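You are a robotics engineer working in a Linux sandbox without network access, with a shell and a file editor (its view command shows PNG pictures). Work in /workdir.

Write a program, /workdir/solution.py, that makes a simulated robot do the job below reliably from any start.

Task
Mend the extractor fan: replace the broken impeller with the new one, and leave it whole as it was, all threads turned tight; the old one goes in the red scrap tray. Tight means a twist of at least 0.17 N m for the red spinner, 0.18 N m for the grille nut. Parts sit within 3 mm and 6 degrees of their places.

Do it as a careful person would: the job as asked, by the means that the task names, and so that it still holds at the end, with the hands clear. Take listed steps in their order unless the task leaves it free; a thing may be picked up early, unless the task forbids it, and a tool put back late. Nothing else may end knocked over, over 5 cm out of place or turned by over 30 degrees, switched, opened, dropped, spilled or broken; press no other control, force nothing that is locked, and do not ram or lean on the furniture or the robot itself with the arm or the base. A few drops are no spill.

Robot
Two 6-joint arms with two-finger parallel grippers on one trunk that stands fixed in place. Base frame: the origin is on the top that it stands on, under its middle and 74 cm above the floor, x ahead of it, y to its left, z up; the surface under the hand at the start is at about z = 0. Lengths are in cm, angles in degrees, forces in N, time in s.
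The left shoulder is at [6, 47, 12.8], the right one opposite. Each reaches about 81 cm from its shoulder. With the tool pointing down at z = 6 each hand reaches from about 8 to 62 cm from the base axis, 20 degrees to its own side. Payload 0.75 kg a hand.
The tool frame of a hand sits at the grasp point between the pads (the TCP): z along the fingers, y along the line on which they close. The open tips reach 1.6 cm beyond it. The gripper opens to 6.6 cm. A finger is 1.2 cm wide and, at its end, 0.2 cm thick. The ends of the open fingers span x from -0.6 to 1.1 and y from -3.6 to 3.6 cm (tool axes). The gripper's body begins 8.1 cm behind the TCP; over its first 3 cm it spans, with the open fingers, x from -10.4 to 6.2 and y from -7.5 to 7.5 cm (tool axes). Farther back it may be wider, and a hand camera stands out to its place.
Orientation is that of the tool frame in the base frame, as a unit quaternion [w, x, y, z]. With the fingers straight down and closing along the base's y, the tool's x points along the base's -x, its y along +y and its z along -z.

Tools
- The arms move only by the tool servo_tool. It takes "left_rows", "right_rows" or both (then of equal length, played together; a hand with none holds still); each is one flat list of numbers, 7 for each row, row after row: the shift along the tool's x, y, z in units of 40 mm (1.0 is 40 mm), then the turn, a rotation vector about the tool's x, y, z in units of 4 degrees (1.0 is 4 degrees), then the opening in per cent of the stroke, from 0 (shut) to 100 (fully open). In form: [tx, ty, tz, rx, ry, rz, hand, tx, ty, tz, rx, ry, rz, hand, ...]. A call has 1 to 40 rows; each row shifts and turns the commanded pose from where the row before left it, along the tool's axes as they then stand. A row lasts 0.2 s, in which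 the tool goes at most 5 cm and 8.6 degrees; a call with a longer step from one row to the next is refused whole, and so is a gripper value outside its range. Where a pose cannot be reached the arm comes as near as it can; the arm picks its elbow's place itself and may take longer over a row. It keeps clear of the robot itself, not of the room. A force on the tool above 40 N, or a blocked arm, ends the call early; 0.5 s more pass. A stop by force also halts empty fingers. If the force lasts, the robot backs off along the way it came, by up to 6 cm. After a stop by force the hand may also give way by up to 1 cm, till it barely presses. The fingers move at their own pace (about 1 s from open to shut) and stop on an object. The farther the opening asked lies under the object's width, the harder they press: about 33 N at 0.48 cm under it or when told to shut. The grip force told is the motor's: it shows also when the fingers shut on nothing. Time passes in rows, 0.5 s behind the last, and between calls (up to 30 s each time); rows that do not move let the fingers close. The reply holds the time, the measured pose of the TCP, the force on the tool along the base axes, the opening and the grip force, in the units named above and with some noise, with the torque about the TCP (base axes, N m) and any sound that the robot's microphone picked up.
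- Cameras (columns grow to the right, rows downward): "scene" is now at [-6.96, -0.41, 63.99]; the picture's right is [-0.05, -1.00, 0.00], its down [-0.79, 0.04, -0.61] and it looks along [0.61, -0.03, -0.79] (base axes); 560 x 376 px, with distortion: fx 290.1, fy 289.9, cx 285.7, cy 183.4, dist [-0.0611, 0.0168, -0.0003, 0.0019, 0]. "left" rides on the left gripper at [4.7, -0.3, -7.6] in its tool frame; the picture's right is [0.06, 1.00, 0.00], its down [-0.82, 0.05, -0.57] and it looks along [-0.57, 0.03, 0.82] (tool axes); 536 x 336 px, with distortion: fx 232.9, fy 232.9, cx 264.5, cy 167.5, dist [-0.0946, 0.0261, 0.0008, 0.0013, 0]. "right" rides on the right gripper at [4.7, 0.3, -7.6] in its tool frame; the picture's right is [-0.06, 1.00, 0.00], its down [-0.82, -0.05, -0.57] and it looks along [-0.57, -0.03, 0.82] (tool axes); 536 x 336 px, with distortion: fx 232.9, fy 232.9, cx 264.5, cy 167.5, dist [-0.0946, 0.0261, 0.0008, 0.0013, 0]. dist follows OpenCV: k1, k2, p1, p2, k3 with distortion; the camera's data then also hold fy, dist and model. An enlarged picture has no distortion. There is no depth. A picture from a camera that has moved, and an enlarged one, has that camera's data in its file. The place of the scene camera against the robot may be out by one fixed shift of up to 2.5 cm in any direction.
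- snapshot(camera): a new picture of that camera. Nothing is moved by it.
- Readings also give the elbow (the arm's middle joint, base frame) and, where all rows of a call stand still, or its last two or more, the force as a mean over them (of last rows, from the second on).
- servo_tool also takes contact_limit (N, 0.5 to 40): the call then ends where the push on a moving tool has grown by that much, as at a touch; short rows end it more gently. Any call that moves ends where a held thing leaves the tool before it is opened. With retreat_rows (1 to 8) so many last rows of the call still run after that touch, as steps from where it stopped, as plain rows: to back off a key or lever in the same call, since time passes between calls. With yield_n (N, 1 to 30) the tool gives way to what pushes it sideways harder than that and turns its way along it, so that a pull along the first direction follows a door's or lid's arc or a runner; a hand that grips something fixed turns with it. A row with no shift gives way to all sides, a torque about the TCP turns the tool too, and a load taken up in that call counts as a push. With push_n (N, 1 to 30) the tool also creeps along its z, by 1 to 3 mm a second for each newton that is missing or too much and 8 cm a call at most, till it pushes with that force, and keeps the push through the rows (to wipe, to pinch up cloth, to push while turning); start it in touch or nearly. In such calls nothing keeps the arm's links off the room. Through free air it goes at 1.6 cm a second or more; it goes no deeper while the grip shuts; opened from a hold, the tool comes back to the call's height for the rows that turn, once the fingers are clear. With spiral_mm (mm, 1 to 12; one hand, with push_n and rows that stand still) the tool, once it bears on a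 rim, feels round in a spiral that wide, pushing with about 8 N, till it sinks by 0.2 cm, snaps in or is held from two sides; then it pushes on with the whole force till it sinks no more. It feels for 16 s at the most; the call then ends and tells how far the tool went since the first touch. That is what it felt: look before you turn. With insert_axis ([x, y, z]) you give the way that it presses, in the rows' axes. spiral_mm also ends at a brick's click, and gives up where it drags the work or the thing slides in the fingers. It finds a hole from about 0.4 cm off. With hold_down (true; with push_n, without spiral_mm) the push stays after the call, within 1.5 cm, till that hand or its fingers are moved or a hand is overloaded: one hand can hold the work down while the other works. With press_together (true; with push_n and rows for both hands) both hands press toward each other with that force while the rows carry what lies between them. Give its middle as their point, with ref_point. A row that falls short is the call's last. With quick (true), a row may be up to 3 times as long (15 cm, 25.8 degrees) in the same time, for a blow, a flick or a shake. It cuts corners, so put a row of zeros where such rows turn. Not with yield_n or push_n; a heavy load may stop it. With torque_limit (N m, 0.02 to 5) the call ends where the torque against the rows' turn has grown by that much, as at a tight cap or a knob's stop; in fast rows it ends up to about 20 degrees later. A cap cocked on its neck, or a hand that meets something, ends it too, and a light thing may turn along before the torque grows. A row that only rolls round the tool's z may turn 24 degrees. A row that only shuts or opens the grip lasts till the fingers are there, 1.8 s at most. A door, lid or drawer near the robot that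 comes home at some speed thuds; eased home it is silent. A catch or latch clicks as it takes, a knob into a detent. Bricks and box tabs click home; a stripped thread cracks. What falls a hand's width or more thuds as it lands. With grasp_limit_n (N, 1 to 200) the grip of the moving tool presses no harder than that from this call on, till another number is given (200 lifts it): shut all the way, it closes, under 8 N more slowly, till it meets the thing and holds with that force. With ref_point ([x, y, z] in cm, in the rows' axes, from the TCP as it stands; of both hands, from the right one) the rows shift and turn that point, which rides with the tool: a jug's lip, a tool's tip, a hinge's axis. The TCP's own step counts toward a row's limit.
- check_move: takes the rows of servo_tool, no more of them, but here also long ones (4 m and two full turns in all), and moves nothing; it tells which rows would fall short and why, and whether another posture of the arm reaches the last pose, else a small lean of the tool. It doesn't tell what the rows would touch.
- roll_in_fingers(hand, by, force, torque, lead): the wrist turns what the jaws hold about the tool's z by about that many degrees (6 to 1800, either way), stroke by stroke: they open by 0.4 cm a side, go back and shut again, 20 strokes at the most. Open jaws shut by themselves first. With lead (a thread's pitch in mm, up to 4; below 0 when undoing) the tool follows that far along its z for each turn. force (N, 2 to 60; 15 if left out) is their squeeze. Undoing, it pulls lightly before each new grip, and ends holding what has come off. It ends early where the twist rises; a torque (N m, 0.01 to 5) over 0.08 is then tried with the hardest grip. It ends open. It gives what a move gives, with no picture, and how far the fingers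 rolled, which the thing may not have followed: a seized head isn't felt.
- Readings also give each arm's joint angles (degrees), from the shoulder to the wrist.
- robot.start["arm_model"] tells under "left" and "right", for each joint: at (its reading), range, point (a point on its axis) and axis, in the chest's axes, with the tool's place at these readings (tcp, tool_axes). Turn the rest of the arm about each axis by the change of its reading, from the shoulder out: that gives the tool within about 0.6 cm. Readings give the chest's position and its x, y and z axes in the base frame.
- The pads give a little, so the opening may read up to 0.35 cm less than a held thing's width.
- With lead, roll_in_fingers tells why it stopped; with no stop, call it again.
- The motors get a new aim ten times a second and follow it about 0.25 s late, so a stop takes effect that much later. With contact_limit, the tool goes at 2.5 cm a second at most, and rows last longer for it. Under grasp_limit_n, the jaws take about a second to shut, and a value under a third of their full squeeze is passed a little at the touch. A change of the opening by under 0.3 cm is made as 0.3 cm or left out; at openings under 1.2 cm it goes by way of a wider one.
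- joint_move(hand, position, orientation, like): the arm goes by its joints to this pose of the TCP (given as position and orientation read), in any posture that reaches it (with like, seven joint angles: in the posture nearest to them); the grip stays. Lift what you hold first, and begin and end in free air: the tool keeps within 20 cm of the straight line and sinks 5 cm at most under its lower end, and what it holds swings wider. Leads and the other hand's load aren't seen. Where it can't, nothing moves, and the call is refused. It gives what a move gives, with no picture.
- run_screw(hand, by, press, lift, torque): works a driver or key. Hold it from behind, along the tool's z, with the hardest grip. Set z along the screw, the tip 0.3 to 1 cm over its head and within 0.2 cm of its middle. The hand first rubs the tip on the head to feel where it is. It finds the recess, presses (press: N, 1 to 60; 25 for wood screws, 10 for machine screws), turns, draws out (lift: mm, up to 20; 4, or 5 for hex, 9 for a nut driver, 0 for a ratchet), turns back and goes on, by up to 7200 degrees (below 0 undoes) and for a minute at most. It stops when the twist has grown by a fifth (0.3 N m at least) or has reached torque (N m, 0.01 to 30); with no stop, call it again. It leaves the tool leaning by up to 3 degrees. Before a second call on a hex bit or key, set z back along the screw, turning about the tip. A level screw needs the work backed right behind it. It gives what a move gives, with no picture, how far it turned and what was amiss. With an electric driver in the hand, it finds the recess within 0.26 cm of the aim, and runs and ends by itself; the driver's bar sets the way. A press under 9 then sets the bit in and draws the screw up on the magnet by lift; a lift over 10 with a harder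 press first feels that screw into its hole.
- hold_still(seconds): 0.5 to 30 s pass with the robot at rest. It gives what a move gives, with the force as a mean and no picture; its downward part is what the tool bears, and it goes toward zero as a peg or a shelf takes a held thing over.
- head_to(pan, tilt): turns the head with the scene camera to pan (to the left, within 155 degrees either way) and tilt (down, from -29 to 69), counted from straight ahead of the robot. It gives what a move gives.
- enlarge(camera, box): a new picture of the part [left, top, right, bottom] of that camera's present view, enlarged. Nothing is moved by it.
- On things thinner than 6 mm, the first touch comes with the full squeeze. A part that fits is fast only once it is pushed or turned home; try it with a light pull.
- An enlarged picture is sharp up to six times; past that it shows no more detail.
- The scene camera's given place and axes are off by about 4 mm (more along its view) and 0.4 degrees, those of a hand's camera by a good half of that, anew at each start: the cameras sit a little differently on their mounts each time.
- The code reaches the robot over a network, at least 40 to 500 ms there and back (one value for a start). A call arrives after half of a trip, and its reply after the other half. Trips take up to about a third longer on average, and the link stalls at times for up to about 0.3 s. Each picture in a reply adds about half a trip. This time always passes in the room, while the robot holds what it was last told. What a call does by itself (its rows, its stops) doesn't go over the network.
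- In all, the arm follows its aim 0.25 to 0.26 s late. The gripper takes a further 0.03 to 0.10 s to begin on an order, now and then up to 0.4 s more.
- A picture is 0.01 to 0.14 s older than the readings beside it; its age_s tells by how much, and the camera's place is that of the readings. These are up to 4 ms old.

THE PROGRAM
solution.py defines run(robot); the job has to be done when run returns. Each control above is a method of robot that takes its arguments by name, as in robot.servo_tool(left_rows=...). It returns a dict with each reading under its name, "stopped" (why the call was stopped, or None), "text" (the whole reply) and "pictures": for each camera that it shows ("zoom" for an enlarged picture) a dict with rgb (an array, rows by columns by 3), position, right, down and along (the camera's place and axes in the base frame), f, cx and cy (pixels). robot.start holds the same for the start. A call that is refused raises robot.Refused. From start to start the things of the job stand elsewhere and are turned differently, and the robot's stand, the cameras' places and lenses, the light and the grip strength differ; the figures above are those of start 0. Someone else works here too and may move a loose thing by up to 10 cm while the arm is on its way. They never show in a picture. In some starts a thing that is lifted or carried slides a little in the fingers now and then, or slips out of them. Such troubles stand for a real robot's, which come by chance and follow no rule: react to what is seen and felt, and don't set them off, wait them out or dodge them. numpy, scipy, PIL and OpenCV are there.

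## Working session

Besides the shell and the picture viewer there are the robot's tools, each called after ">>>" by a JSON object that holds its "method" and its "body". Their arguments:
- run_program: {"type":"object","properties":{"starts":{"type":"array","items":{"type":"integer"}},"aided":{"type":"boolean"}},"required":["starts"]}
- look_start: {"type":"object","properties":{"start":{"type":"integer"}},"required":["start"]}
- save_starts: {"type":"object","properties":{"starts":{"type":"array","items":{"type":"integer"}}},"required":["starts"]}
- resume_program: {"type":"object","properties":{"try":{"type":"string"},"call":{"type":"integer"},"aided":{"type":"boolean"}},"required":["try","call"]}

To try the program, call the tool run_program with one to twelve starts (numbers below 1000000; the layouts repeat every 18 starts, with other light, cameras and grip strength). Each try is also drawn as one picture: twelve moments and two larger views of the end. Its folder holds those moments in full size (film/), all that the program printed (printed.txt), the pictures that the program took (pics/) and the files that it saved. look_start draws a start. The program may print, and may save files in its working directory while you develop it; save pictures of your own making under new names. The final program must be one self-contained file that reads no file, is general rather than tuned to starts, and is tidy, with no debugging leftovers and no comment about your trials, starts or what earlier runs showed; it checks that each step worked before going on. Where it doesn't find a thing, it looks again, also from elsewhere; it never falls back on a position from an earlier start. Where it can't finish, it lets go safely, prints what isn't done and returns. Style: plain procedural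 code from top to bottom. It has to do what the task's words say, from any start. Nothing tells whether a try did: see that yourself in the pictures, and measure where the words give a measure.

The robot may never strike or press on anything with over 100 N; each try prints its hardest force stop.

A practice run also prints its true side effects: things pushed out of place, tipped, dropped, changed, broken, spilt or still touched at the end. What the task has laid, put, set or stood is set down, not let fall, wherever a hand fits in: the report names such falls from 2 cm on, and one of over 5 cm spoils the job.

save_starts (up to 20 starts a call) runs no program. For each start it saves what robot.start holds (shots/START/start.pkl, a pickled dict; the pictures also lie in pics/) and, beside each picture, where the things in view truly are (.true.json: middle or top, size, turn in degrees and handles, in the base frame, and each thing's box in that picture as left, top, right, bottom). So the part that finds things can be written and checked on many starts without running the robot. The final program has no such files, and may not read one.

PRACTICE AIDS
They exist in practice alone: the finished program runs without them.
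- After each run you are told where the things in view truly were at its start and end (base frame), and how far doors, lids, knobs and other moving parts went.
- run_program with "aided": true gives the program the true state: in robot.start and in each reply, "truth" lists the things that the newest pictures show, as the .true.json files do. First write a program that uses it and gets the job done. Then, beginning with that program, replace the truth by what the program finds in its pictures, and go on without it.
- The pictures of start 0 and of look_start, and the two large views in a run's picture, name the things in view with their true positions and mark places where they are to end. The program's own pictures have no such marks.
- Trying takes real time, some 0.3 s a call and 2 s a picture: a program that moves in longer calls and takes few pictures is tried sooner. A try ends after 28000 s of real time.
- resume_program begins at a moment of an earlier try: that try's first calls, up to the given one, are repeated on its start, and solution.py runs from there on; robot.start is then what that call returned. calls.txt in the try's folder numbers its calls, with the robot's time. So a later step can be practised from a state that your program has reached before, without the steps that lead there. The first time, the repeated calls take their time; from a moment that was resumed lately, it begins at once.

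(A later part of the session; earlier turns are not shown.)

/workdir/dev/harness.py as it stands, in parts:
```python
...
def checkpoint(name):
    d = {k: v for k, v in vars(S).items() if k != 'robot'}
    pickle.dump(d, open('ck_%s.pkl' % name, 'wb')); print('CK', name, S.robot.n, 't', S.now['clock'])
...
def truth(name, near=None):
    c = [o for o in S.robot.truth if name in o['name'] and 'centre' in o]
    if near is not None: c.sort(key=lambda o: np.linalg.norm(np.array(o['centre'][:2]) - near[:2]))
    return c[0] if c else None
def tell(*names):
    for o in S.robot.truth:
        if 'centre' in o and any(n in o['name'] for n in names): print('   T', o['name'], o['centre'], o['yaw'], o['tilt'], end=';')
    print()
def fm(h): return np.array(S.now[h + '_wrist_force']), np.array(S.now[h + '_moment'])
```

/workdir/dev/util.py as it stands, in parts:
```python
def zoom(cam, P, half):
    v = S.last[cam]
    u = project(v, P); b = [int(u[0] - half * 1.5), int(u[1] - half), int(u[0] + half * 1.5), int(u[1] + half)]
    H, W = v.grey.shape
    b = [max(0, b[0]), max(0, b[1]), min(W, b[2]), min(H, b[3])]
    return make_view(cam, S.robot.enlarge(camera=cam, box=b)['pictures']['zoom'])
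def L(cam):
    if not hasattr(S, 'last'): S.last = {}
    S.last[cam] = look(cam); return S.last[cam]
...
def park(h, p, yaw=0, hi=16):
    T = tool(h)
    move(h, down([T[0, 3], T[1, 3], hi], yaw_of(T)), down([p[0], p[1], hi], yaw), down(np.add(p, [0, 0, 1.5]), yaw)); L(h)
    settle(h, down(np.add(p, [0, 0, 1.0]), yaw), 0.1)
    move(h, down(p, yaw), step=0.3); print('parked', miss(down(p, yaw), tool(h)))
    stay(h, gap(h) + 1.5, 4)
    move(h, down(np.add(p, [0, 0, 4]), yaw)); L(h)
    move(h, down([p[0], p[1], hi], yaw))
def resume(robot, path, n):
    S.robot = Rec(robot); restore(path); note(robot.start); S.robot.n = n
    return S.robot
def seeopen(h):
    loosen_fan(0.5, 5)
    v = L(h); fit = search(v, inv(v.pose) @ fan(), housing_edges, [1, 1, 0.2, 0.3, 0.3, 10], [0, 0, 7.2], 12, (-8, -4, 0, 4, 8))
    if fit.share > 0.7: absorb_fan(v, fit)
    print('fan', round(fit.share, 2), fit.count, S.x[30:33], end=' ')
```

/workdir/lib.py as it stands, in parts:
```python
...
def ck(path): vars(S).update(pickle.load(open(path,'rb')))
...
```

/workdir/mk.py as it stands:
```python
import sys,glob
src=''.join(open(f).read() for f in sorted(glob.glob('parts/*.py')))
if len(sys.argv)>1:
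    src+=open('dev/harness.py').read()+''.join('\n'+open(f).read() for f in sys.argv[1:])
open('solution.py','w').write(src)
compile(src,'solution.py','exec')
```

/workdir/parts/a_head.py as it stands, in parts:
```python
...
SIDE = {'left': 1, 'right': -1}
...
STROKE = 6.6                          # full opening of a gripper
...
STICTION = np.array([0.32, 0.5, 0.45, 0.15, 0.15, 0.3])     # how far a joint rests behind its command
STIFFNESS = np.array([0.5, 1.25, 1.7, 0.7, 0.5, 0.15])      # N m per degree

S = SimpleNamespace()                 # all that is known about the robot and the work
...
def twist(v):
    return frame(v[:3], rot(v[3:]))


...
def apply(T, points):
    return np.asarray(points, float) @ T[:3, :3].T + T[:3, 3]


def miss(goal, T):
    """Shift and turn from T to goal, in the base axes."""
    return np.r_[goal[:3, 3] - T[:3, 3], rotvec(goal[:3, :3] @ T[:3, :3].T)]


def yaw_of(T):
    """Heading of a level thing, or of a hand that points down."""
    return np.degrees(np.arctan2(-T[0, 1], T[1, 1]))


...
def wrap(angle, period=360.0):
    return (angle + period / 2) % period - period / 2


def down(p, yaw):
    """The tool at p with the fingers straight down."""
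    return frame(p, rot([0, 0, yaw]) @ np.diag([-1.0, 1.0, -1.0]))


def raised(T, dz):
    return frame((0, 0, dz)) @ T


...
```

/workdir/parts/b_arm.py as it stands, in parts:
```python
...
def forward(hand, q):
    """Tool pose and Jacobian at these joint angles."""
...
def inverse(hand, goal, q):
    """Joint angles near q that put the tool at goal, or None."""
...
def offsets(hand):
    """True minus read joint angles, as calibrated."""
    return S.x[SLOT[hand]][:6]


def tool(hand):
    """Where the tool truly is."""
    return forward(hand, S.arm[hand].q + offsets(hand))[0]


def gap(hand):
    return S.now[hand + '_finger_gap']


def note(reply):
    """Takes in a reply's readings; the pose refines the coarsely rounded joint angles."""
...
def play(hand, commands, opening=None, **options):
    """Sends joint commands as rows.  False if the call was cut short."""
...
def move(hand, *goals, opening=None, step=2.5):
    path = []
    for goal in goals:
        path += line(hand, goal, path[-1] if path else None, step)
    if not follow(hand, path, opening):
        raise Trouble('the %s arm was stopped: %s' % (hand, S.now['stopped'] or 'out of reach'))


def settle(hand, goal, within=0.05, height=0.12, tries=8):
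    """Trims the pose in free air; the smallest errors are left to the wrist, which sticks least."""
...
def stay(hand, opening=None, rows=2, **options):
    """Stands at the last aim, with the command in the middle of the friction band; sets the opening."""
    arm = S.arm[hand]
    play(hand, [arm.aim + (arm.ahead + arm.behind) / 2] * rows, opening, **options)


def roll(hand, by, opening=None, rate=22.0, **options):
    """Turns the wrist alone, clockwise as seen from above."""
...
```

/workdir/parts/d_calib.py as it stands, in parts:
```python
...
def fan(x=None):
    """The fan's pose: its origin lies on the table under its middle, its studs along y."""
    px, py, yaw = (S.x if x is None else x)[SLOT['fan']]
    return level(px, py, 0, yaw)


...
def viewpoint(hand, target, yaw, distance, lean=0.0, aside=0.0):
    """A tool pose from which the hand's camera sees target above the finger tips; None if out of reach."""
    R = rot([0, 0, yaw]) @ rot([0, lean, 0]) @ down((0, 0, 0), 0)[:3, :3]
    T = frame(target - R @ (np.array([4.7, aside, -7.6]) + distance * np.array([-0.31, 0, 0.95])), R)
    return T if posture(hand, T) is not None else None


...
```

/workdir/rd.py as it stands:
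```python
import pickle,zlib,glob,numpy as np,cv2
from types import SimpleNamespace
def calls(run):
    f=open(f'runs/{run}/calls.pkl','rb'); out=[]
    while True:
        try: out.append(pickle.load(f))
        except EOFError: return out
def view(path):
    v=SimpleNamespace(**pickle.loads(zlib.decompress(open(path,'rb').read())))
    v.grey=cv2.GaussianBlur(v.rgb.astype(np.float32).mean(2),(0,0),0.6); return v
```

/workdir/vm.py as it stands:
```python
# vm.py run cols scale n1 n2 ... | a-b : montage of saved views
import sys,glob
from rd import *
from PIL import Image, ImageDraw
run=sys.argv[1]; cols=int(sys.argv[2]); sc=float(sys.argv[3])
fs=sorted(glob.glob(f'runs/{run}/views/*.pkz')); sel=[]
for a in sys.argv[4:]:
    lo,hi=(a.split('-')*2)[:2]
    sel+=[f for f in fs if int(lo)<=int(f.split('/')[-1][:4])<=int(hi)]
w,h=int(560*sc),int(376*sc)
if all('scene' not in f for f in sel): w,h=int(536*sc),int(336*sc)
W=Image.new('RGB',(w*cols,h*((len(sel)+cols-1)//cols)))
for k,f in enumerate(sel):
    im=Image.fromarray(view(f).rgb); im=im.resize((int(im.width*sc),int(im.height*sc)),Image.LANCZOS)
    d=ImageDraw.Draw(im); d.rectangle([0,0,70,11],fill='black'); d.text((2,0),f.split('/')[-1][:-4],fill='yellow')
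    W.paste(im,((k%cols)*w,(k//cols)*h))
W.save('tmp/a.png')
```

View /workdir/tmp/a.png

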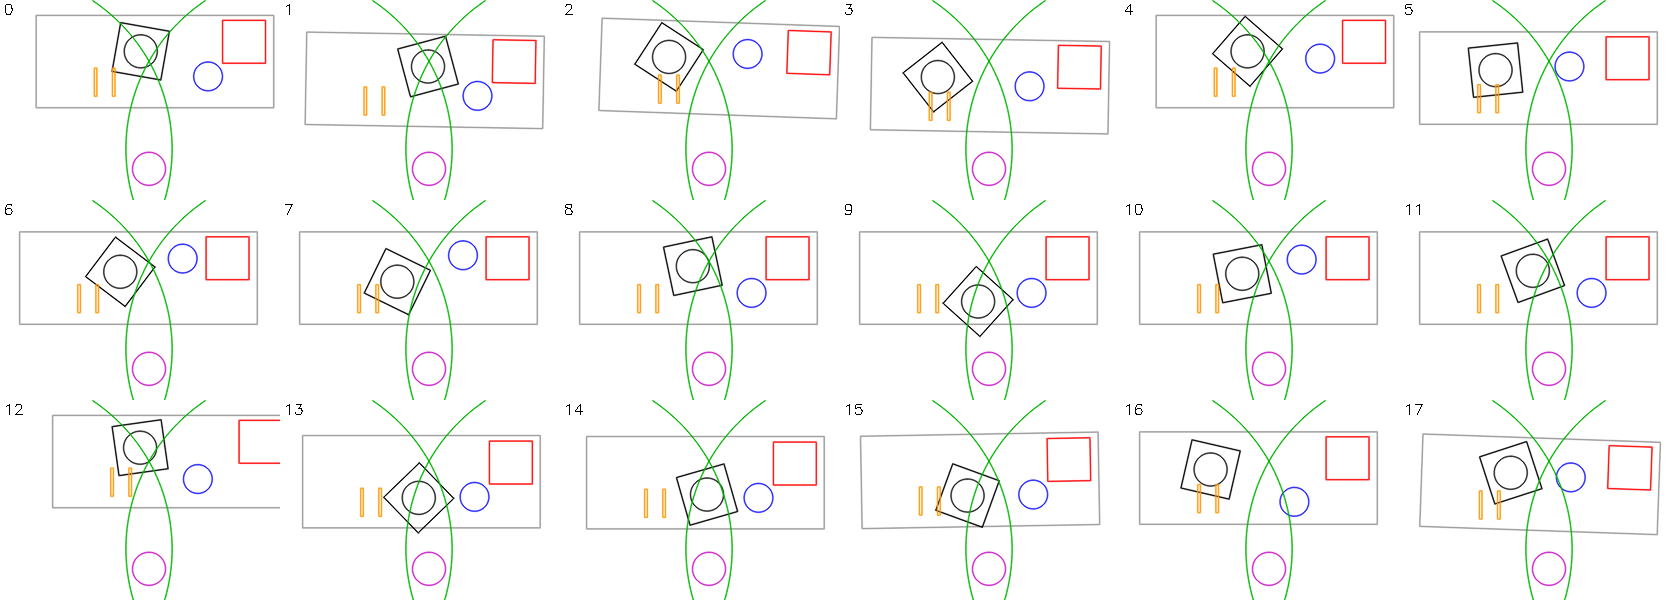

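```bash
cd /workdir
cat >> parts/b_arm.py <<'E'


def press(hand, force, rows=4):
    """Leans straight down on what the tool touches, by commanding the joints beyond it."""
    arm = S.arm[hand]
    torque = -force * forward(hand, arm.q + offsets(hand))[1][2] * 0.01 / np.radians(1)
    first, last = arm.command, arm.aim + (arm.ahead + arm.behind) / 2 + torque / STIFFNESS
    return play(hand, [first + (last - first) * (k + 1) / rows for k in range(rows)])
E
cat > dev/e7.py <<'E'
def run(robot):
    robot = resume(robot, '/workdir/runs/014_start7/ck_spin1.pkl', 336)
    h = 'left'
    S.x[32] = 29.3; seeopen(h); print()
    G = down(apply(fan(), [0, 0, 7.3]), yaw_of(tool(h)))
    settle(h, G); stay(h, 0, 5); print(gap(h), fm(h))
    for F in (5, 10, 15):
        press(h, F); print(F, miss(G, tool(h)), fm(h))
    q0 = S.arm[h].q[5]
    for k in range(32):
        roll(h, 6, rate=3); m = fm(h); x = robot.extra; robot.snapshot(camera=h); a, b = truth('housing'), truth('spinner')
        print(k, round(q0 - S.arm[h].q[5], 1), round(S.arm[h].q[5] - S.arm[h].command[5], 2), m[1][2], m[0][2], a['yaw'], b['yaw'], b['yaw'] - a['yaw'], b['centre'], gap(h), x or '')
E
python3 mk.py dev/util.py dev/e7.py
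```

```text
(no output)
```

>>> {"method": "resume_program", "body": {"try": "014_start7", "call": 336, "aided": true}}

```text
start 7: the program ran to its end; ended at 534 s after 71 calls; force stops 1, the hardest at 41 N; side effects: vent broken is still touched; vent spinner is still touched; picture: runs/015_start7/film.png
truly, at the start (base frame, cm): extractor fan housing middle [26.4, 9.6, 5.8], turned -116.0 degrees; new impeller middle [34.4, -10.3, 2.0], turned 156.0 degrees; dust filter middle [26.4, 9.6, 8.2], turned -116.0 degrees; fan grille middle [26.4, 9.6, 9.2], turned -116.0 degrees; grille nut middle [29.2, 15.4, 10.3], turned -116.0 degrees; grille nut middle [23.5, 3.9, 10.3], turned -116.0 degrees; red scrap tray top [33.5, -23.8, 1.1], turned -90.0 degrees; grey work board middle [27.5, 3.2, 0.8], turned -90.0 degrees; leaflet middle [52.5, 12.5, 13.3], turned -90.0 degrees; red scrap tray middle [33.5, -23.8, 1.8], turned -90.0 degrees; orange t-shirt middle [33.3, 53.4, 3.8], its own corners (two of the hem, then the upper outer ends) [[27.4, 52.8, 0.5], [31.7, 53.2, 0.5], [36.5, 43.3, 0.5], [28.8, 60.9, 0.7]], the middle of its top edge [42.1, 52.3, 0.5], 21% lying open; white laundry tray middle [33.0, 52.5, 2.3], turned -90.0 degrees
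truly, at the end (base frame, cm): extractor fan housing middle [23.5, 9.8, 5.8], turned -147.0 degrees; new impeller middle [34.5, -10.3, 2.0], turned 156.0 degrees; dust filter middle [32.6, 27.6, 1.7], turned -89.0 degrees; fan grille middle [1.7, 22.3, 2.0], turned -89.0 degrees; red spinner middle [23.5, 9.8, 6.2], turned 165.0 degrees; grille nut middle [20.5, 31.7, 1.4], turned -31.0 degrees; grille nut middle [17.2, 27.4, 1.4], turned 174.0 degrees; broken impeller middle [23.4, 10.3, 4.2], turned -173.0 degrees; red scrap tray top [33.5, -23.8, 1.1], turned -90.0 degrees; grey work board middle [27.5, 3.2, 0.8], turned -90.0 degrees; red scrap tray middle [33.5, -23.8, 1.8], turned -90.0 degrees; leaflet middle [52.5, 12.5, 13.3], turned -90.0 degrees; white laundry tray middle [33.0, 52.5, 2.3], turned -90.0 degrees; orange t-shirt middle [33.3, 53.4, 3.8], its own corners (two of the hem, then the upper outer ends) [[27.4, 52.8, 0.5], [31.7, 53.2, 0.5], [36.5, 43.3, 0.5], [28.8, 60.9, 0.7]], the middle of its top edge [42.1, 52.3, 0.5], 21% lying open
 0.24 1.3 -83.0 -70.0 13.0 [23.6, 9.7, 6.2] 2.26 ['stops so far: 1, the hardest at 41 N']
9 59.2 0.76 0.25 0.7 -86.0 -75.0 11.0 [23.6, 9.7, 6.2] 2.26 ['stops so far: 1, the hardest at 41 N']
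10 65.4 0.58 0.17 -0.5 -90.0 -81.0 9.0 [23.6, 9.7, 6.2] 2.26 ['stops so far: 1, the hardest at 41 N']
11 71.4 0.56 0.13 -0.1 -95.0 -87.0 8.0 [23.6, 9.7, 6.2] 2.26 ['stops so far: 1, the hardest at 41 N']
12 77.3 0.67 0.2 0.2 -99.0 -93.0 6.0 [23.6, 9.7, 6.2] 2.26 ['stops so far: 1, the hardest at 41 N']
13 83.7 0.35 0.12 0.0 -104.0 -99.0 5.0 [23.6, 9.7, 6.3] 2.26 ['stops so far: 1, the hardest at 41 N']
14 89.2 0.78 0.18 0.1 -108.0 -105.0 3.0 [23.6, 9.7, 6.2] 2.26 ['stops so far: 1, the hardest at 41 N']
15 95.4 0.56 0.19 -0.5 -113.0 -111.0 2.0 [23.6, 9.7, 6.2] 2.26 ['stops so far: 1, the hardest at 41 N']
16 101.4 0.57 0.18 0.4 -116.0 -117.0 -1.0 [23.5, 9.7, 6.2] 2.22 ['stops so far: 1, the hardest at 41 N']
17 107.2 0.77 0.21 -0.5 -117.0 -122.0 -5.0 [23.6, 9.7, 6.2] 2.22 ['stops so far: 1, the hardest at 41 N']
18 113.3 0.66 0.21 0.2 -120.0 -128.0 -8.0 [23.5, 9.7, 6.2] 2.22 ['stops so far: 1, the hardest at 41 N']
19 119.1 0.86 0.21 0.4 -123.0 -134.0 -11.0 [23.5, 9.7, 6.2] 2.22 ['stops so far: 1, the hardest at 41 N']
20 125.3 0.67 0.18 0.3 -128.0 -139.0 -11.0 [23.5, 9.7, 6.2] 2.22 ['stops so far: 1, the hardest at 41 N']
21 131.3 0.68 0.23 -0.3 -132.0 -144.0 -12.0 [23.4, 9.7, 6.2] 2.22 ['stops so far: 1, the hardest at 41 N']
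22 137.3 0.68 0.18 -0.3 -132.0 -145.0 -13.0 [23.4, 9.7, 6.2] 2.15 ['stops so far: 1, the hardest at 41 N']
23 143.4 0.59 0.19 3.9 -134.0 -149.0 -15.0 [23.4, 9.7, 6.2] 2.15 ['stops so far: 1, the hardest at 41 N']
24 148.9 1.07 0.25 -1.2 -135.0 -155.0 -20.0 [23.4, 9.7, 6.2] 2.15 ['stops so far: 1, the hardest at 41 N']
25 155.4 0.58 0.24 -0.2 -137.0 -160.0 -23.0 [23.3, 9.7, 6.2] 2.11 ['stops so far: 1, the hardest at 41 N']
26 161.0 0.96 0.21 -0.3 -138.0 -166.0 -28.0 [23.3, 9.7, 6.2] 2.11 ['stops so far: 1, the hardest at 41 N']
27 167.1 0.86 0.26 1.2 -140.0 -172.0 -32.0 [23.4, 9.7, 6.2] 2.11 ['stops so far: 1, the hardest at 41 N']
28 173.1 0.88 0.3 3.9 -144.0 -177.0 -33.0 [23.5, 9.8, 6.2] 2.11 ['stops so far: 1, the hardest at 41 N']
29 179.1 0.87 0.23 3.0 -146.0 177.0 323.0 [23.5, 9.8, 6.2] 2.11 ['stops so far: 1, the hardest at 41 N']
30 185.0 0.97 0.34 2.2 -146.0 171.0 317.0 [23.5, 9.8, 6.2] 2.11 ['stops so far: 1, the hardest at 41 N']
31 191.3 0.66 0.22 -0.6 -147.0 165.0 312.0 [23.5, 9.8, 6.2] 2.11 ['stops so far: 1, the hardest at 41 N']
```

```bash
cd /workdir && head -16 runs/015_start7/printed.txt | cut -c1-200; head -12 runs/015_start7/mycalls.txt | cut -c1-250
```

```text
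fan 0.75 123 [23.41  8.87 28.72] 
2.26 (array([ 0.1,  0.3, -0.3]), array([-0.01,  0.  , -0.01]))
5 [ 0.01 -0.04 -0.   -0.13  0.02 -0.01] (array([-0.8,  2.1, 15.6]), array([-0.07,  0.15, -0.03]))
10 [-0.01 -0.05 -0.02 -0.15  0.11  0.03] (array([-2.8,  6.8, 27. ]), array([-0.23,  0.13,  0.01]))
15 [ 0.03 -0.01  0.25 -0.39 -0.04  0.06] (array([ 0.7, -1.7,  0.5]), array([-0.1 , -0.05,  0.  ]))
0 5.2 0.78 0.18 1.2 -60.0 -22.0 38.0 [23.4, 9.6, 6.3] 2.26 ['stops so far: 1, the hardest at 41 N']
1 11.1 0.87 0.09 -0.8 -61.0 -28.0 33.0 [23.4, 9.6, 6.3] 2.26 ['stops so far: 1, the hardest at 41 N']
2 17.3 0.66 0.15 0.7 -65.0 -34.0 31.0 [23.6, 9.7, 6.3] 2.26 ['stops so far: 1, the hardest at 41 N']
3 23.4 0.57 0.14 -0.3 -65.0 -40.0 25.0 [23.6, 9.7, 6.3] 2.26 ['stops so far: 1, the hardest at 41 N']
4 29.4 0.57 0.14 -0.3 -66.0 -46.0 20.0 [23.6, 9.7, 6.3] 2.26 ['stops so far: 1, the hardest at 41 N']
5 35.5 0.49 0.23 -0.7 -68.0 -52.0 16.0 [23.6, 9.7, 6.3] 2.26 ['stops so far: 1, the hardest at 41 N']
6 41.5 0.54 0.18 0.6 -74.0 -58.0 16.0 [23.6, 9.7, 6.3] 2.26 ['stops so far: 1, the hardest at 41 N']
7 47.4 0.59 0.16 -0.4 -79.0 -64.0 15.0 [23.6, 9.7, 6.2] 2.26 ['stops so far: 1, the hardest at 41 N']
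8 53.5 0.48 0.24 1.3 -83.0 -70.0 13.0 [23.6, 9.7, 6.2] 2.26 ['stops so far: 1, the hardest at 41 N']
9 59.2 0.76 0.25 0.7 -86.0 -75.0 11.0 [23.6, 9.7, 6.2] 2.26 ['stops so far: 1, the hardest at 41 N']
10 65.4 0.58 0.17 -0.5 -90.0 -81.0 9.0 [23.6, 9.7, 6.2] 2.26 ['stops so far: 1, the hardest at 41 N']
337 servo_tool 476.9 {'left_rows': 1} None []
338 snapshot None {'camera': 'left'} None []
339 servo_tool 478.4 {'left_rows': 2} None []
340 servo_tool 480.0 {'left_rows': 5} None []
341 servo_tool 481.5 {'left_rows': 4} None []
342 servo_tool 483.0 {'left_rows': 4} None []
343 servo_tool 484.8 {'left_rows': 4} stopped in row 4 (left hand): the force on the tool passed its limit at 41 N (the readings are from after the stop); the commanded pose is now the measured one ['stops so far: 1, the hardest at 41 N', 'stopped in
344 servo_tool 486.1 {'left_rows': 3} None ['stops so far: 1, the hardest at 41 N']
345 snapshot None {'camera': 'left'} None []
346 servo_tool 487.6 {'left_rows': 3} None ['stops so far: 1, the hardest at 41 N']
347 snapshot None {'camera': 'left'} None []
348 servo_tool 489.1 {'left_rows': 3} None ['stops so far: 1, the hardest at 41 N']
```

```bash
cd /workdir && cat > tmp/an3.py <<'E'
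import sys; sys.path.insert(0,'/workdir')
from lib import *
ck('runs/014_start7/ck_spin1.pkl')
for n,name,k,r in calls('015_start7'):
    if name=='servo_tool': note(r); T=tool('left'); last=r
    if name=='snapshot':
        g=lambda s:[o for o in r['truth'] if s in o['name'] and 'centre' in o][0]
        h,s,b=g('housing'),g('spinner'),g('broken')
        print(n,T[:3,3],round(yaw_of(T)),'spin-h',wrap(s['yaw']-h['yaw']),'imp-h',wrap(b['yaw']-h['yaw']),s['foot_top_z'],b['foot_top_z'],last['left_wrist_force'],last['left_moment'])
E
python3 tmp/an3.py
```

```text
338 [23.39  8.83  7.37] 64 spin-h 40.0 imp-h 0.0 [5.5, 7.0] [2.9, 5.5] [0.2, 0.4, -0.4] [0.04, -0.02, -0.06]
345 [23.39  8.89  7.05] 58 spin-h 38.0 imp-h -5.0 [5.5, 7.0] [2.9, 5.5] [0.4, -1.2, 1.2] [-0.17, -0.09, 0.18]
347 [23.46  8.94  7.06] 53 spin-h 33.0 imp-h -10.0 [5.5, 7.0] [2.9, 5.5] [1.5, -0.8, -0.8] [-0.19, -0.04, 0.09]
349 [23.62  9.03  7.07] 47 spin-h 31.0 imp-h -12.0 [5.5, 7.0] [2.9, 5.5] [-0.2, 3.1, 0.7] [-0.22, -0.18, 0.15]
351 [23.64  9.03  7.07] 41 spin-h 25.0 imp-h -18.0 [5.5, 7.0] [2.9, 5.5] [0.9, 0.4, -0.3] [-0.15, -0.3, 0.14]
353 [23.63  9.03  7.06] 35 spin-h 20.0 imp-h -23.0 [5.5, 7.0] [2.9, 5.5] [0.4, -0.3, -0.3] [-0.07, -0.21, 0.14]
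355 [23.63  9.02  7.06] 29 spin-h 16.0 imp-h -26.0 [5.5, 7.0] [2.9, 5.5] [-0.6, 0.9, -0.7] [-0.15, -0.24, 0.23]
357 [23.68  9.05  7.06] 23 spin-h 16.0 imp-h -25.0 [5.5, 7.0] [2.9, 5.5] [0.1, 1.5, 0.6] [-0.24, -0.11, 0.18]
359 [23.68  9.05  7.04] 17 spin-h 15.0 imp-h -25.0 [5.5, 7.0] [2.9, 5.5] [1.4, -1.7, -0.4] [-0.16, 0.14, 0.16]
361 [23.68  9.05  7.04] 11 spin-h 13.0 imp-h -26.0 [5.5, 7.0] [2.9, 5.5] [0.9, 0.8, 1.3] [-0.01, -0.17, 0.24]
363 [23.63  9.02  7.04] 5 spin-h 11.0 imp-h -26.0 [5.5, 7.0] [2.9, 5.5] [-0.4, 1.7, 0.7] [-0.27, -0.07, 0.25]
365 [23.66  9.01  7.05] -1 spin-h 9.0 imp-h -25.0 [5.5, 7.0] [2.9, 5.5] [-1.5, 3.1, -0.5] [-0.22, -0.21, 0.17]
367 [23.69  9.01  7.06] -7 spin-h 8.0 imp-h -25.0 [5.5, 7.0] [2.9, 5.5] [1.0, -0.3, -0.1] [-0.1, -0.06, 0.13]
369 [23.68  9.01  7.06] -13 spin-h 6.0 imp-h -26.0 [5.5, 7.0] [2.9, 5.5] [0.3, 0.4, 0.2] [-0.16, 0.01, 0.2]
371 [23.68  9.05  7.07] -20 spin-h 5.0 imp-h -26.0 [5.5, 7.0] [2.9, 5.5] [-0.4, 2.2, 0.0] [-0.21, -0.13, 0.12]
373 [23.64  9.02  7.07] -25 spin-h 3.0 imp-h -26.0 [5.5, 7.0] [2.9, 5.5] [0.5, 1.2, 0.1] [-0.14, -0.02, 0.18]
375 [23.63  9.    7.07] -31 spin-h 2.0 imp-h -25.0 [5.5, 7.0] [2.9, 5.5] [-0.1, -0.6, -0.5] [-0.14, -0.13, 0.19]
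377 [23.6   8.97  7.07] -37 spin-h -1.0 imp-h -25.0 [5.5, 7.0] [2.9, 5.5] [0.4, -0.1, 0.4] [-0.04, -0.06, 0.18]
379 [23.61  8.96  7.07] -43 spin-h -5.0 imp-h -26.0 [5.5, 7.0] [2.9, 5.5] [0.1, 0.1, -0.5] [-0.18, 0.06, 0.21]
381 [23.58  8.96  7.07] -49 spin-h -8.0 imp-h -26.0 [5.5, 7.0] [2.9, 5.5] [-0.1, 0.9, 0.2] [-0.13, 0.04, 0.21]
383 [23.58  8.95  7.07] -55 spin-h -11.0 imp-h -26.0 [5.5, 7.0] [2.9, 5.5] [-0.8, 2.4, 0.4] [-0.06, 0.09, 0.21]
385 [23.54  8.99  7.06] -61 spin-h -11.0 imp-h -26.0 [5.5, 7.0] [2.9, 5.5] [0.1, 0.7, 0.3] [0.09, 0.06, 0.18]
387 [23.46  8.98  7.06] -68 spin-h -12.0 imp-h -25.0 [5.5, 7.0] [2.9, 5.5] [0.3, -1.6, -0.3] [-0.05, 0.05, 0.23]
389 [23.46  8.99  7.06] -74 spin-h -13.0 imp-h -26.0 [5.5, 7.0] [2.9, 5.5] [-0.6, 0.9, -0.3] [0.01, 0.05, 0.18]
391 [23.43  8.97  7.06] -80 spin-h -15.0 imp-h -26.0 [5.5, 7.0] [2.9, 5.5] [-0.5, -0.3, 3.9] [0.14, -0.07, 0.19]
393 [23.41  8.96  7.05] -85 spin-h -20.0 imp-h -25.0 [5.5, 7.0] [2.9, 5.5] [-1.0, 0.5, -1.2] [0.04, -0.1, 0.25]
395 [23.37  8.96  7.05] -92 spin-h -23.0 imp-h -26.0 [5.5, 7.0] [2.9, 5.5] [-0.8, 1.0, -0.2] [0.12, -0.2, 0.24]
397 [23.37  8.97  7.05] -97 spin-h -28.0 imp-h -25.0 [5.5, 7.0] [2.9, 5.5] [-1.1, -0.1, -0.3] [0.0, -0.03, 0.21]
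399 [23.41  8.98  7.05] -104 spin-h -32.0 imp-h -26.0 [5.5, 7.0] [2.9, 5.5] [-1.0, 1.3, 1.2] [-0.08, 0.02, 0.26]
401 [23.47  9.01  7.06] -109 spin-h -33.0 imp-h -26.0 [5.5, 7.0] [2.9, 5.5] [1.4, -3.4, 3.9] [0.17, 0.11, 0.3]
403 [23.49  9.06  7.05] -115 spin-h -37.0 imp-h -26.0 [5.5, 7.0] [2.9, 5.5] [0.0, -2.4, 3.0] [-0.02, -0.3, 0.23]
405 [23.49  9.05  7.06] -121 spin-h -43.0 imp-h -26.0 [5.5, 7.0] [2.9, 5.5] [0.4, -3.1, 2.2] [-0.02, -0.19, 0.34]
407 [23.47  9.06  7.07] -128 spin-h -48.0 imp-h -26.0 [5.5, 7.0] [2.9, 5.5] [-1.0, 2.6, -0.6] [0.09, -0.19, 0.22]
```

```bash
cd /workdir && cat > tmp/an3.py <<'E'
import sys; sys.path.insert(0,'/workdir')
from lib import *
ck('runs/014_start7/ck_spin1.pkl')
cmd=S.arm['left'].command.copy()
for n,name,k,r in calls('015_start7')[:7]:
    if name=='servo_tool':
        rows=np.array(k['left_rows']).reshape(-1,7); T=forward('left',cmd)[0]
        for row in rows: T=T@twist(row[:6]*4)
        cmd=inverse('left',T,cmd); note(r); q=S.arm['left'].q; Tq,J=forward('left',q)
        W=np.r_[r['left_wrist_force'],r['left_moment']]
        tau=(J[:3].T@W[:3])*0.01/np.radians(1)+J[3:].T@W[3:]
        print(n,'dq',cmd-q,'dx',miss(T,Tq)[:3],'tau',-tau,'K',-tau/(cmd-q))
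E
python3 tmp/an3.py
```

```text
337 dq [-0.14 -0.44  0.33  0.4  -0.18 -0.18] dx [-0.06  0.07  0.16] tau [ 0.09 -0.21 -0.22  0.11 -0.08  0.06] K [-0.61  0.47 -0.69  0.29  0.44 -0.33]
339 dq [ 0.13 -0.44  0.7   0.02 -0.09 -0.07] dx [-0.22  0.25 -0.01] tau [-0.35  0.22  0.97 -0.18  0.56 -0.01] K [-2.79 -0.49  1.38 -8.42 -6.2   0.08]
340 dq [ 0.11 -0.46  0.17  0.23 -0.13 -0.08] dx [-0.14 -0.06  0.25] tau [ 0.08 -0.13 -0.14  0.04 -0.03  0.01] K [ 0.71  0.28 -0.87  0.15  0.27 -0.12]
341 dq [ 0.13  1.23  0.97  0.24 -0.12 -0.08] dx [-0.43  0.52 -1.32] tau [ 0.06  6.28  3.37  0.07 -0.6   0.04] K [ 0.44  5.1   3.49  0.28  4.96 -0.49]
342 dq [ 0.13  2.92  1.77  0.34 -0.14 -0.09] dx [-0.74  1.15 -2.85] tau [ 0.22 10.83  4.86  0.15 -1.58 -0.01] K [ 1.76  3.7   2.74  0.44 11.67  0.12]
343 dq [ 0.07  4.18  2.64  0.31 -0.07 -0.1 ] dx [-1.02  1.89 -4.05] tau [-0.05  0.43  0.84  0.01  0.47 -0.01] K [-0.8   0.1   0.32  0.03 -7.25  0.08]
```

```bash
cd /workdir && sed -i 's/STIFFNESS = np.array(\[0.5, 1.25, 1.7, 0.7, 0.5, 0.15\])/STIFFNESS = np.array([1.5, 3.9, 3.0, 1.5, 1.5, 0.3])  /' parts/a_head.py
cat > dev/e7.py <<'E'
def run(robot):
    robot = resume(robot, '/workdir/runs/014_start7/ck_spin1.pkl', 336)
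    h = 'left'
    S.x[32] = 29.3; seeopen(h); print()
    G = down(apply(fan(), [0, 0, 7.4]), yaw_of(tool(h)))
    settle(h, G); stay(h, 0, 5); print(gap(h), fm(h))
    for F in (12,):
        press(h, F); print(F, miss(G, tool(h)), fm(h))
    q0 = S.arm[h].q[5]
    for k in range(24):
        roll(h, 8, rate=4); m = fm(h); x = robot.extra; robot.snapshot(camera=h); a, b, c = truth('housing'), truth('spinner'), truth('broken')
        print(k, round(q0 - S.arm[h].q[5], 1), round(S.arm[h].q[5] - S.arm[h].command[5], 2), m[1][2], m[0][2], round(tool(h)[2, 3], 2), a['yaw'], wrap(b['yaw'] - a['yaw']), wrap(c['yaw'] - a['yaw']), gap(h), x or '')
E
python3 mk.py dev/util.py dev/e7.py
```

```text
(no output)
```

>>> {"method": "resume_program", "body": {"try": "014_start7", "call": 336, "aided": true}}

```text
start 7: the program ran to its end; ended at 523 s after 57 calls; force stops 0; side effects: vent spinner is still touched; picture: runs/016_start7/film.png
truly, at the start (base frame, cm): extractor fan housing middle [26.4, 9.6, 5.8], turned -116.0 degrees; new impeller middle [34.4, -10.3, 2.0], turned 156.0 degrees; dust filter middle [26.4, 9.6, 8.2], turned -116.0 degrees; fan grille middle [26.4, 9.6, 9.2], turned -116.0 degrees; grille nut middle [29.2, 15.4, 10.3], turned -116.0 degrees; grille nut middle [23.5, 3.9, 10.3], turned -116.0 degrees; red scrap tray top [33.5, -23.8, 1.1], turned -90.0 degrees; grey work board middle [27.5, 3.2, 0.8], turned -90.0 degrees; leaflet middle [52.5, 12.5, 13.3], turned -90.0 degrees; red scrap tray middle [33.5, -23.8, 1.8], turned -90.0 degrees; orange t-shirt middle [33.3, 53.4, 3.8], its own corners (two of the hem, then the upper outer ends) [[27.4, 52.8, 0.5], [31.7, 53.2, 0.5], [36.5, 43.3, 0.5], [28.8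, 60.9, 0.7]], the middle of its top edge [42.1, 52.3, 0.5], 21% lying open; white laundry tray middle [33.0, 52.5, 2.3], turned -90.0 degrees
truly, at the end (base frame, cm): extractor fan housing middle [23.4, 8.9, 5.8], turned -77.0 degrees; new impeller middle [34.5, -10.3, 2.0], turned 156.0 degrees; dust filter middle [32.6, 27.6, 1.7], turned -89.0 degrees; fan grille middle [1.7, 22.3, 2.0], turned -89.0 degrees; red spinner middle [23.4, 8.9, 6.2], turned -101.0 degrees; grille nut middle [20.5, 31.6, 1.4], turned -31.0 degrees; grille nut middle [17.2, 27.4, 1.4], turned 174.0 degrees; broken impeller middle [22.9, 8.7, 4.2], turned -77.0 degrees; red scrap tray top [33.5, -23.8, 1.1], turned -90.0 degrees; grey work board middle [27.5, 3.2, 0.8], turned -90.0 degrees; red scrap tray middle [33.5, -23.8, 1.8], turned -90.0 degrees; leaflet middle [52.5, 12.5, 13.3], turned -90.0 degrees; white laundry tray middle [33.0, 52.5, 2.3], turned -90.0 degrees; orange t-shirt middle [33.3, 53.4, 3.8], its own corners (two of the hem, then the upper outer ends) [[27.4, 52.8, 0.5], [31.7, 53.2, 0.5], [36.5, 43.3, 0.5], [28.8, 60.9, 0.7]], the middle of its top edge [42.1, 52.3, 0.5], 21% lying open
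fan 0.76 125 [23.4   8.87 28.73] 
2.26 (array([ 1. , -1.8, -0.7]), array([-0.01, -0.12,  0.02]))
12 [ 0.02 -0.03 -0.01 -0.17  0.11  0.01] (array([ 1.8, -1.8, 12.3]), array([0.06, 0.07, 0.01]))
0 7.2 0.96 0.08 12.7 7.4 -60.0 33.0 0.0 2.26 
1 15.0 1.15 0.17 13.3 7.39 -60.0 26.0 0.0 2.26 
2 23.3 0.86 0.18 13.9 7.39 -60.0 18.0 0.0 2.26 
3 31.1 1.05 0.2 12.1 7.39 -60.0 10.0 0.0 2.26 
4 39.0 1.15 0.32 10.4 7.38 -60.0 2.0 0.0 2.26 
5 47.2 0.96 0.15 10.8 7.33 -60.0 1.0 0.0 2.22 
6 54.9 1.24 0.29 11.2 7.27 -60.0 0.0 0.0 2.15 
7 62.9 1.25 0.45 8.7 7.27 -60.0 -6.0 0.0 2.11 
8 70.7 1.47 0.49 9.2 7.27 -61.0 -11.0 0.0 2.15 
9 78.4 1.76 0.58 9.6 7.26 -62.0 -15.0 0.0 2.15 
10 86.4 1.76 0.63 11.2 7.23 -65.0 -17.0 0.0 2.18 
11 94.7 1.45 0.56 8.9 7.22 -66.0 -17.0 0.0 2.22 
12 102.6 1.54 0.6 13.7 7.22 -66.0 -17.0 0.0 2.22 
13 111.0 1.15 0.34 15.2 7.21 -66.0 -18.0 -1.0 2.11 
14 118.7 1.47 0.49 14.7 7.22 -67.0 -18.0 0.0 2.07 
15 127.1 1.06 0.42 15.2 7.2 -69.0 -18.0 0.0 2.03 
16 134.4 1.73 0.67 12.4 7.19 -72.0 -20.0 0.0 2.03 
17 142.7 1.44 0.59 10.3 7.19 -75.0 -23.0 -1.0 2.03 
18 151.2 0.95 0.37 9.1 7.18 -79.0 -23.0 0.0 1.95 
19 159.6 0.53 0.06 13.5 7.16 -79.0 -23.0 0.0 1.79 
20 167.7 0.45 0.1 12.4 7.15 -79.0 -23.0 0.0 1.64 
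21 175.1 1.05 0.18 10.2 7.13 -77.0 -24.0 -1.0 1.56 
22 176.1 0.0 -0.02 0.4 7.02 -77.0 -24.0 0.0 0.0 ['stopped in row 1 (left hand): the held thing left the tool; the commanded pose is now the measured one']
23 183.7 0.43 0.06 1.3 7.02 -77.0 -24.0 0.0 0.0
```

```bash
cd /workdir
cat >> dev/util.py <<'E'
def T_(name): return truth(name)
def rel(name):
    a, b = truth('housing'), truth(name)
    return (wrap(b['yaw'] - a['yaw']), b['foot_top_z'], b['tilt'], np.round(np.subtract(b['centre'], a['centre'])[:2], 1).tolist(), a['centre'], a['yaw'], a['tilt'])
E
cat > dev/e8.py <<'E'
def run(robot):
    robot = resume(robot, '/workdir/runs/014_start7/ck_spin1.pkl', 336)
    h = 'left'; arm = S.arm[h]
    S.x[32] = 29.3
    for k in range(8):
        roll(h, 150 + SIDE[h] * arm.command[5], 3.6)
        seeopen(h); print(rel('spinner'), end=' ')
        G = down(apply(fan(), [0, 0, 7.4 + min(0.5, 0.08 * k)]), yaw_of(tool(h)))
        settle(h, G, 0.07, 0.15, 4); stay(h, 0, 4)
        if k == 0: press(h, 10)
        ok = roll(h, -300, torque_limit=0.1 if k else 0.5)
        print(ok, gap(h), miss(G, tool(h))[:3], fm(h)[1][2])
        if k < 7: stay(h, 3.6, 3)
    checkpoint('spin2')
    G = down(tool(h)[:3, 3], yaw_of(tool(h)))
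    for dz in (0.5, 1.5, 5):
        move(h, raised(G, dz), step=0.3); L(h); print(rel('spinner'))
    zoom(h, tool(h)[:3, 3], 50)
    park(h, [13, 32, G[2, 3] - 6.1 + 0.7], 0); tell('spinner')
    move(h, viewpoint(h, apply(fan(), [0, 0, 5.5]), 0, 16, 15)); seeopen(h); zoom(h, apply(fan(), [0, 0, 5.5]), 30)
    G = down(apply(fan(), [0, 0, 6.0]), yaw_of(fan()) + 90)
    move(h, raised(G, 6), opening=4.4); seeopen(h); G = down(apply(fan(), [0, 0, 6.0]), yaw_of(fan()) + 90)
    settle(h, raised(G, 4)); move(h, G, step=0.5); settle(h, G); L(h); print(rel('broken')); stay(h, 0, 5); print(gap(h))
    checkpoint('imp0')
    for dz in (0.5, 1.5, 3, 8):
        move(h, raised(G, dz), step=0.3); L(h); print(rel('broken'), miss(raised(G, dz), tool(h))[:3])
    zoom(h, tool(h)[:3, 3], 50)
    park(h, [20, -4, G[2, 3] - 2.9 + 0.7], 0); tell('broken')
    for yaw, d, lean in ((0, 16, 15), (80, 16, -5), (-70, 17, 0)):
        move(h, viewpoint(h, apply(fan(), [0, 0, 5.5]), yaw, d, lean), opening=STROKE); seeopen(h); zoom(h, apply(fan(), [0, 0, 4.5]), 35)
    move(h, viewpoint(h, np.array([20, -4, 3.3]), 0, 16, 10)); L(h); zoom(h, [20, -4, 3.3], 30)
    move(h, down([25, 25, 20], 0)); L('scene'); zoom('scene', apply(fan(), [0, 0, 5]), 20); zoom('scene', [34.5, -10.3, 3], 20)
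    print([o for o in robot.truth if 'impeller' in o['name'] or 'shaft' in o['name']])
    checkpoint('empty')
E
python3 mk.py dev/util.py dev/e8.py
```

```text
(no output)
```

>>> {"method": "resume_program", "body": {"try": "014_start7", "call": 336, "aided": true}}

```text
start 7: the program ran to its end; ended at 706 s after 152 calls; force stops 0; side effects: none; picture: runs/017_start7/film.png
truly, at the start (base frame, cm): extractor fan housing middle [26.4, 9.6, 5.8], turned -116.0 degrees; new impeller middle [34.4, -10.3, 2.0], turned 156.0 degrees; dust filter middle [26.4, 9.6, 8.2], turned -116.0 degrees; fan grille middle [26.4, 9.6, 9.2], turned -116.0 degrees; grille nut middle [29.2, 15.4, 10.3], turned -116.0 degrees; grille nut middle [23.5, 3.9, 10.3], turned -116.0 degrees; red scrap tray top [33.5, -23.8, 1.1], turned -90.0 degrees; grey work board middle [27.5, 3.2, 0.8], turned -90.0 degrees; leaflet middle [52.5, 12.5, 13.3], turned -90.0 degrees; red scrap tray middle [33.5, -23.8, 1.8], turned -90.0 degrees; orange t-shirt middle [33.3, 53.4, 3.8], its own corners (two of the hem, then the upper outer ends) [[27.4, 52.8, 0.5], [31.7, 53.2, 0.5], [36.5, 43.3, 0.5], [28.8, 60.9, 0.7]], the middle of its top edge [42.1, 52.3, 0.5], 21% lying open; white laundry tray middle [33.0, 52.5, 2.3], turned -90.0 degrees
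truly, at the end (base frame, cm): extractor fan housing middle [22.6, 8.8, 5.8], turned -61.0 degrees; new impeller middle [34.5, -10.2, 2.0], turned 156.0 degrees; dust filter middle [32.6, 27.7, 1.7], turned -89.0 degrees; fan grille middle [1.7, 22.3, 2.0], turned -89.0 degrees; red spinner middle [12.3, 32.3, 1.1], turned 129.0 degrees; grille nut middle [20.5, 31.7, 1.4], turned -31.0 degrees; grille nut middle [17.2, 27.4, 1.4], turned 174.0 degrees; broken impeller middle [20.2, -2.9, 2.0], turned -180.0 degrees; red scrap tray top [33.5, -23.7, 1.1], turned -90.0 degrees; red scrap tray middle [33.5, -23.7, 1.8], turned -90.0 degrees; grey work board middle [27.5, 3.3, 0.8], turned -90.0 degrees; leaflet middle [52.5, 12.5, 13.3], turned -90.0 degrees; orange t-shirt middle [33.3, 53.4, 3.8], its own corners (two of the hem, then the upper outer ends) [[27.4, 52.8, 0.5], [31.7, 53.2, 0.5], [36.5, 43.3, 0.5], [28.8, 60.9, 0.7]], the middle of its top edge [42.1, 52.3, 0.5], 21% lying open; white laundry tray middle [33.0, 52.5, 2.3], turned -90.0 degrees; purple towel middle [54.9, 48.8, 2.2], its own corners [[57.3, 59.2, 0.3], [50.3, 45.5, 0.3], [52.7, 34.6, 0.3], [63.5, 57.3, 0.3]], 23% lying open
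fan 0.76 120 [23.44  8.89 28.7 ] (40.0, [5.5, 7.0], 0, [0.0, 0.0], [23.4, 9.6, 5.8], -60.0, 0) True 2.18 [ 0.05  0.03 -0.1 ] -0.03
fan 0.78 122 [23.44  8.89 28.66] (-19.0, [5.6, 7.1], 0, [0.0, 0.0], [23.4, 9.5, 5.8], -60.0, 0) True 2.26 [ 0.06 -0.    0.01] -0.09
fan 0.77 121 [23.41  8.85 29.33] (-81.0, [5.7, 7.2], 0, [0.0, 0.0], [23.3, 9.5, 5.8], -59.0, 0) True 2.15 [ 0.04  0.01 -0.01] -0.11
fan 0.8 125 [23.12  8.95 29.86] (-143.0, [5.8, 7.3], 0, [0.0, 0.0], [23.1, 9.6, 5.8], -59.0, 0) True 2.22 [ 0.09 -0.01 -0.02] -0.05
fan 0.75 114 [23.04  8.96 33.47] (153.0, [5.8, 7.3], 0, [0.0, 0.0], [23.0, 9.6, 5.8], -55.0, 0) True 2.26 [ 0.01  0.01 -0.15] -0.1
fan 0.77 118 [23.06  8.93 33.51] (92.0, [5.8, 7.3], 0, [0.0, 0.0], [23.0, 9.6, 5.8], -55.0, 0) True 2.18 [ 0.06  0.04 -0.09] -0.03
fan 0.77 118 [23.07  8.92 33.52] (32.0, [5.8, 7.3], 0, [0.0, 0.0], [23.0, 9.6, 5.8], -55.0, 0) True 2.22 [ 0.07  0.06 -0.03] -0.02
fan 0.78 121 [23.06  8.9  33.52] (-29.0, [5.8, 7.3], 0, [0.0, 0.0], [23.0, 9.6, 5.8], -55.0, 0) True 2.26 [-0.01  0.03 -0.04] -0.01
CK spin2 395 t 582.9
(-90.0, [6.4, 7.9], 0, [0.0, 0.0], [23.0, 9.6, 5.8], -55.0, 0)
(-90.0, [7.4, 8.9], 0, [0.3, -0.1], [23.0, 9.6, 5.8], -55.0, 0)
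(-90.0, [10.9, 12.4], 0, [0.0, 0.0], [23.0, 9.6, 5.8], -55.0, 0)
parked [-0.02  0.1  -0.21  0.08 -0.24 -0.08]
   T red spinner [12.5, 32.3, 1.1] 129.0 20;
fan 1.0 198 [23.04  8.79 33.7 ] fan 0.94 161 [23.07  8.86 33.51] (0.0, [2.9, 5.5], 0, [-0.4, -0.3], [23.0, 9.6, 5.8], -55.0, 0)
3.08
CK imp0 437 t 638.8
(-1.0, [3.5, 6.1], 0, [-0.4, -0.4], [23.0, 9.6, 5.8], -55.0, 0) [ 0.09 -0.05 -0.04]
(-1.0, [4.4, 7.0], 0, [-0.3, -0.3], [23.0, 9.6, 5.8], -55.0, 0) [ 0.07 -0.16  0.06]
(-1.0, [5.8, 8.5], 0, [-0.3, -0.4], [23.0, 9.6, 5.8], -55.0, 0) [ 0.02 -0.08  0.12]
(-1.0, [11.0, 13.6], 0, [-0.4, -0.4], [23.0, 9.6, 5.8], -55.0, 0) [ 0.12 -0.04 -0.01]
parked [-0.09  0.16  0.11  0.32 -0.06  0.06]
   T broken impeller [20.2, -2.9, 2.0] -180.0 0;
fan 0.92 185 [22.65  8.01 28.38] fan 0.96 229 [22.62  8.07 28.54] fan 0.88 197 [22.57  8.09 28.21] [{'name': 'new impeller', 'centre': [34.5, -10.2, 2.0], 'size': [8.7, 8.6, 2.6], 'yaw': 156.0, 'tilt': 0, 'foot_top_z': [0.7, 3.3]}, {'name': 'broken impeller', 'centre': [20.2, -2.9, 2.0], 'size': [8.7, 7.0, 2.6], 'yaw': -180.0, 'tilt': 0, 'foot_top_z': [0.7, 3.3]}]
CK empty 488 t 704.7
```

```bash
cd /workdir && ls runs/017_start7/views | tr '\n' ' '; python3 vm.py 017_start7 3 1.0 470-490
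```

```text
0339_left.pkz 0350_left.pkz 0357_left.pkz 0363_left.pkz 0373_left.pkz 0381_left.pkz 0387_left.pkz 0393_left.pkz 0398_left.pkz 0401_left.pkz 0404_left.pkz 0405_left.pkz 0408_left.pkz 0415_left.pkz 0419_left.pkz 0420_left.pkz 0423_left.pkz 0436_left.pkz 0440_left.pkz 0443_left.pkz 0446_left.pkz 0449_left.pkz 0450_left.pkz 0454_left.pkz 0467_left.pkz 0471_left.pkz 0472_left.pkz 0475_left.pkz 0476_left.pkz 0479_left.pkz 0480_left.pkz 0483_left.pkz 0484_left.pkz 0486_scene.pkz 0487_scene.pkz 0488_scene.pkz 
```

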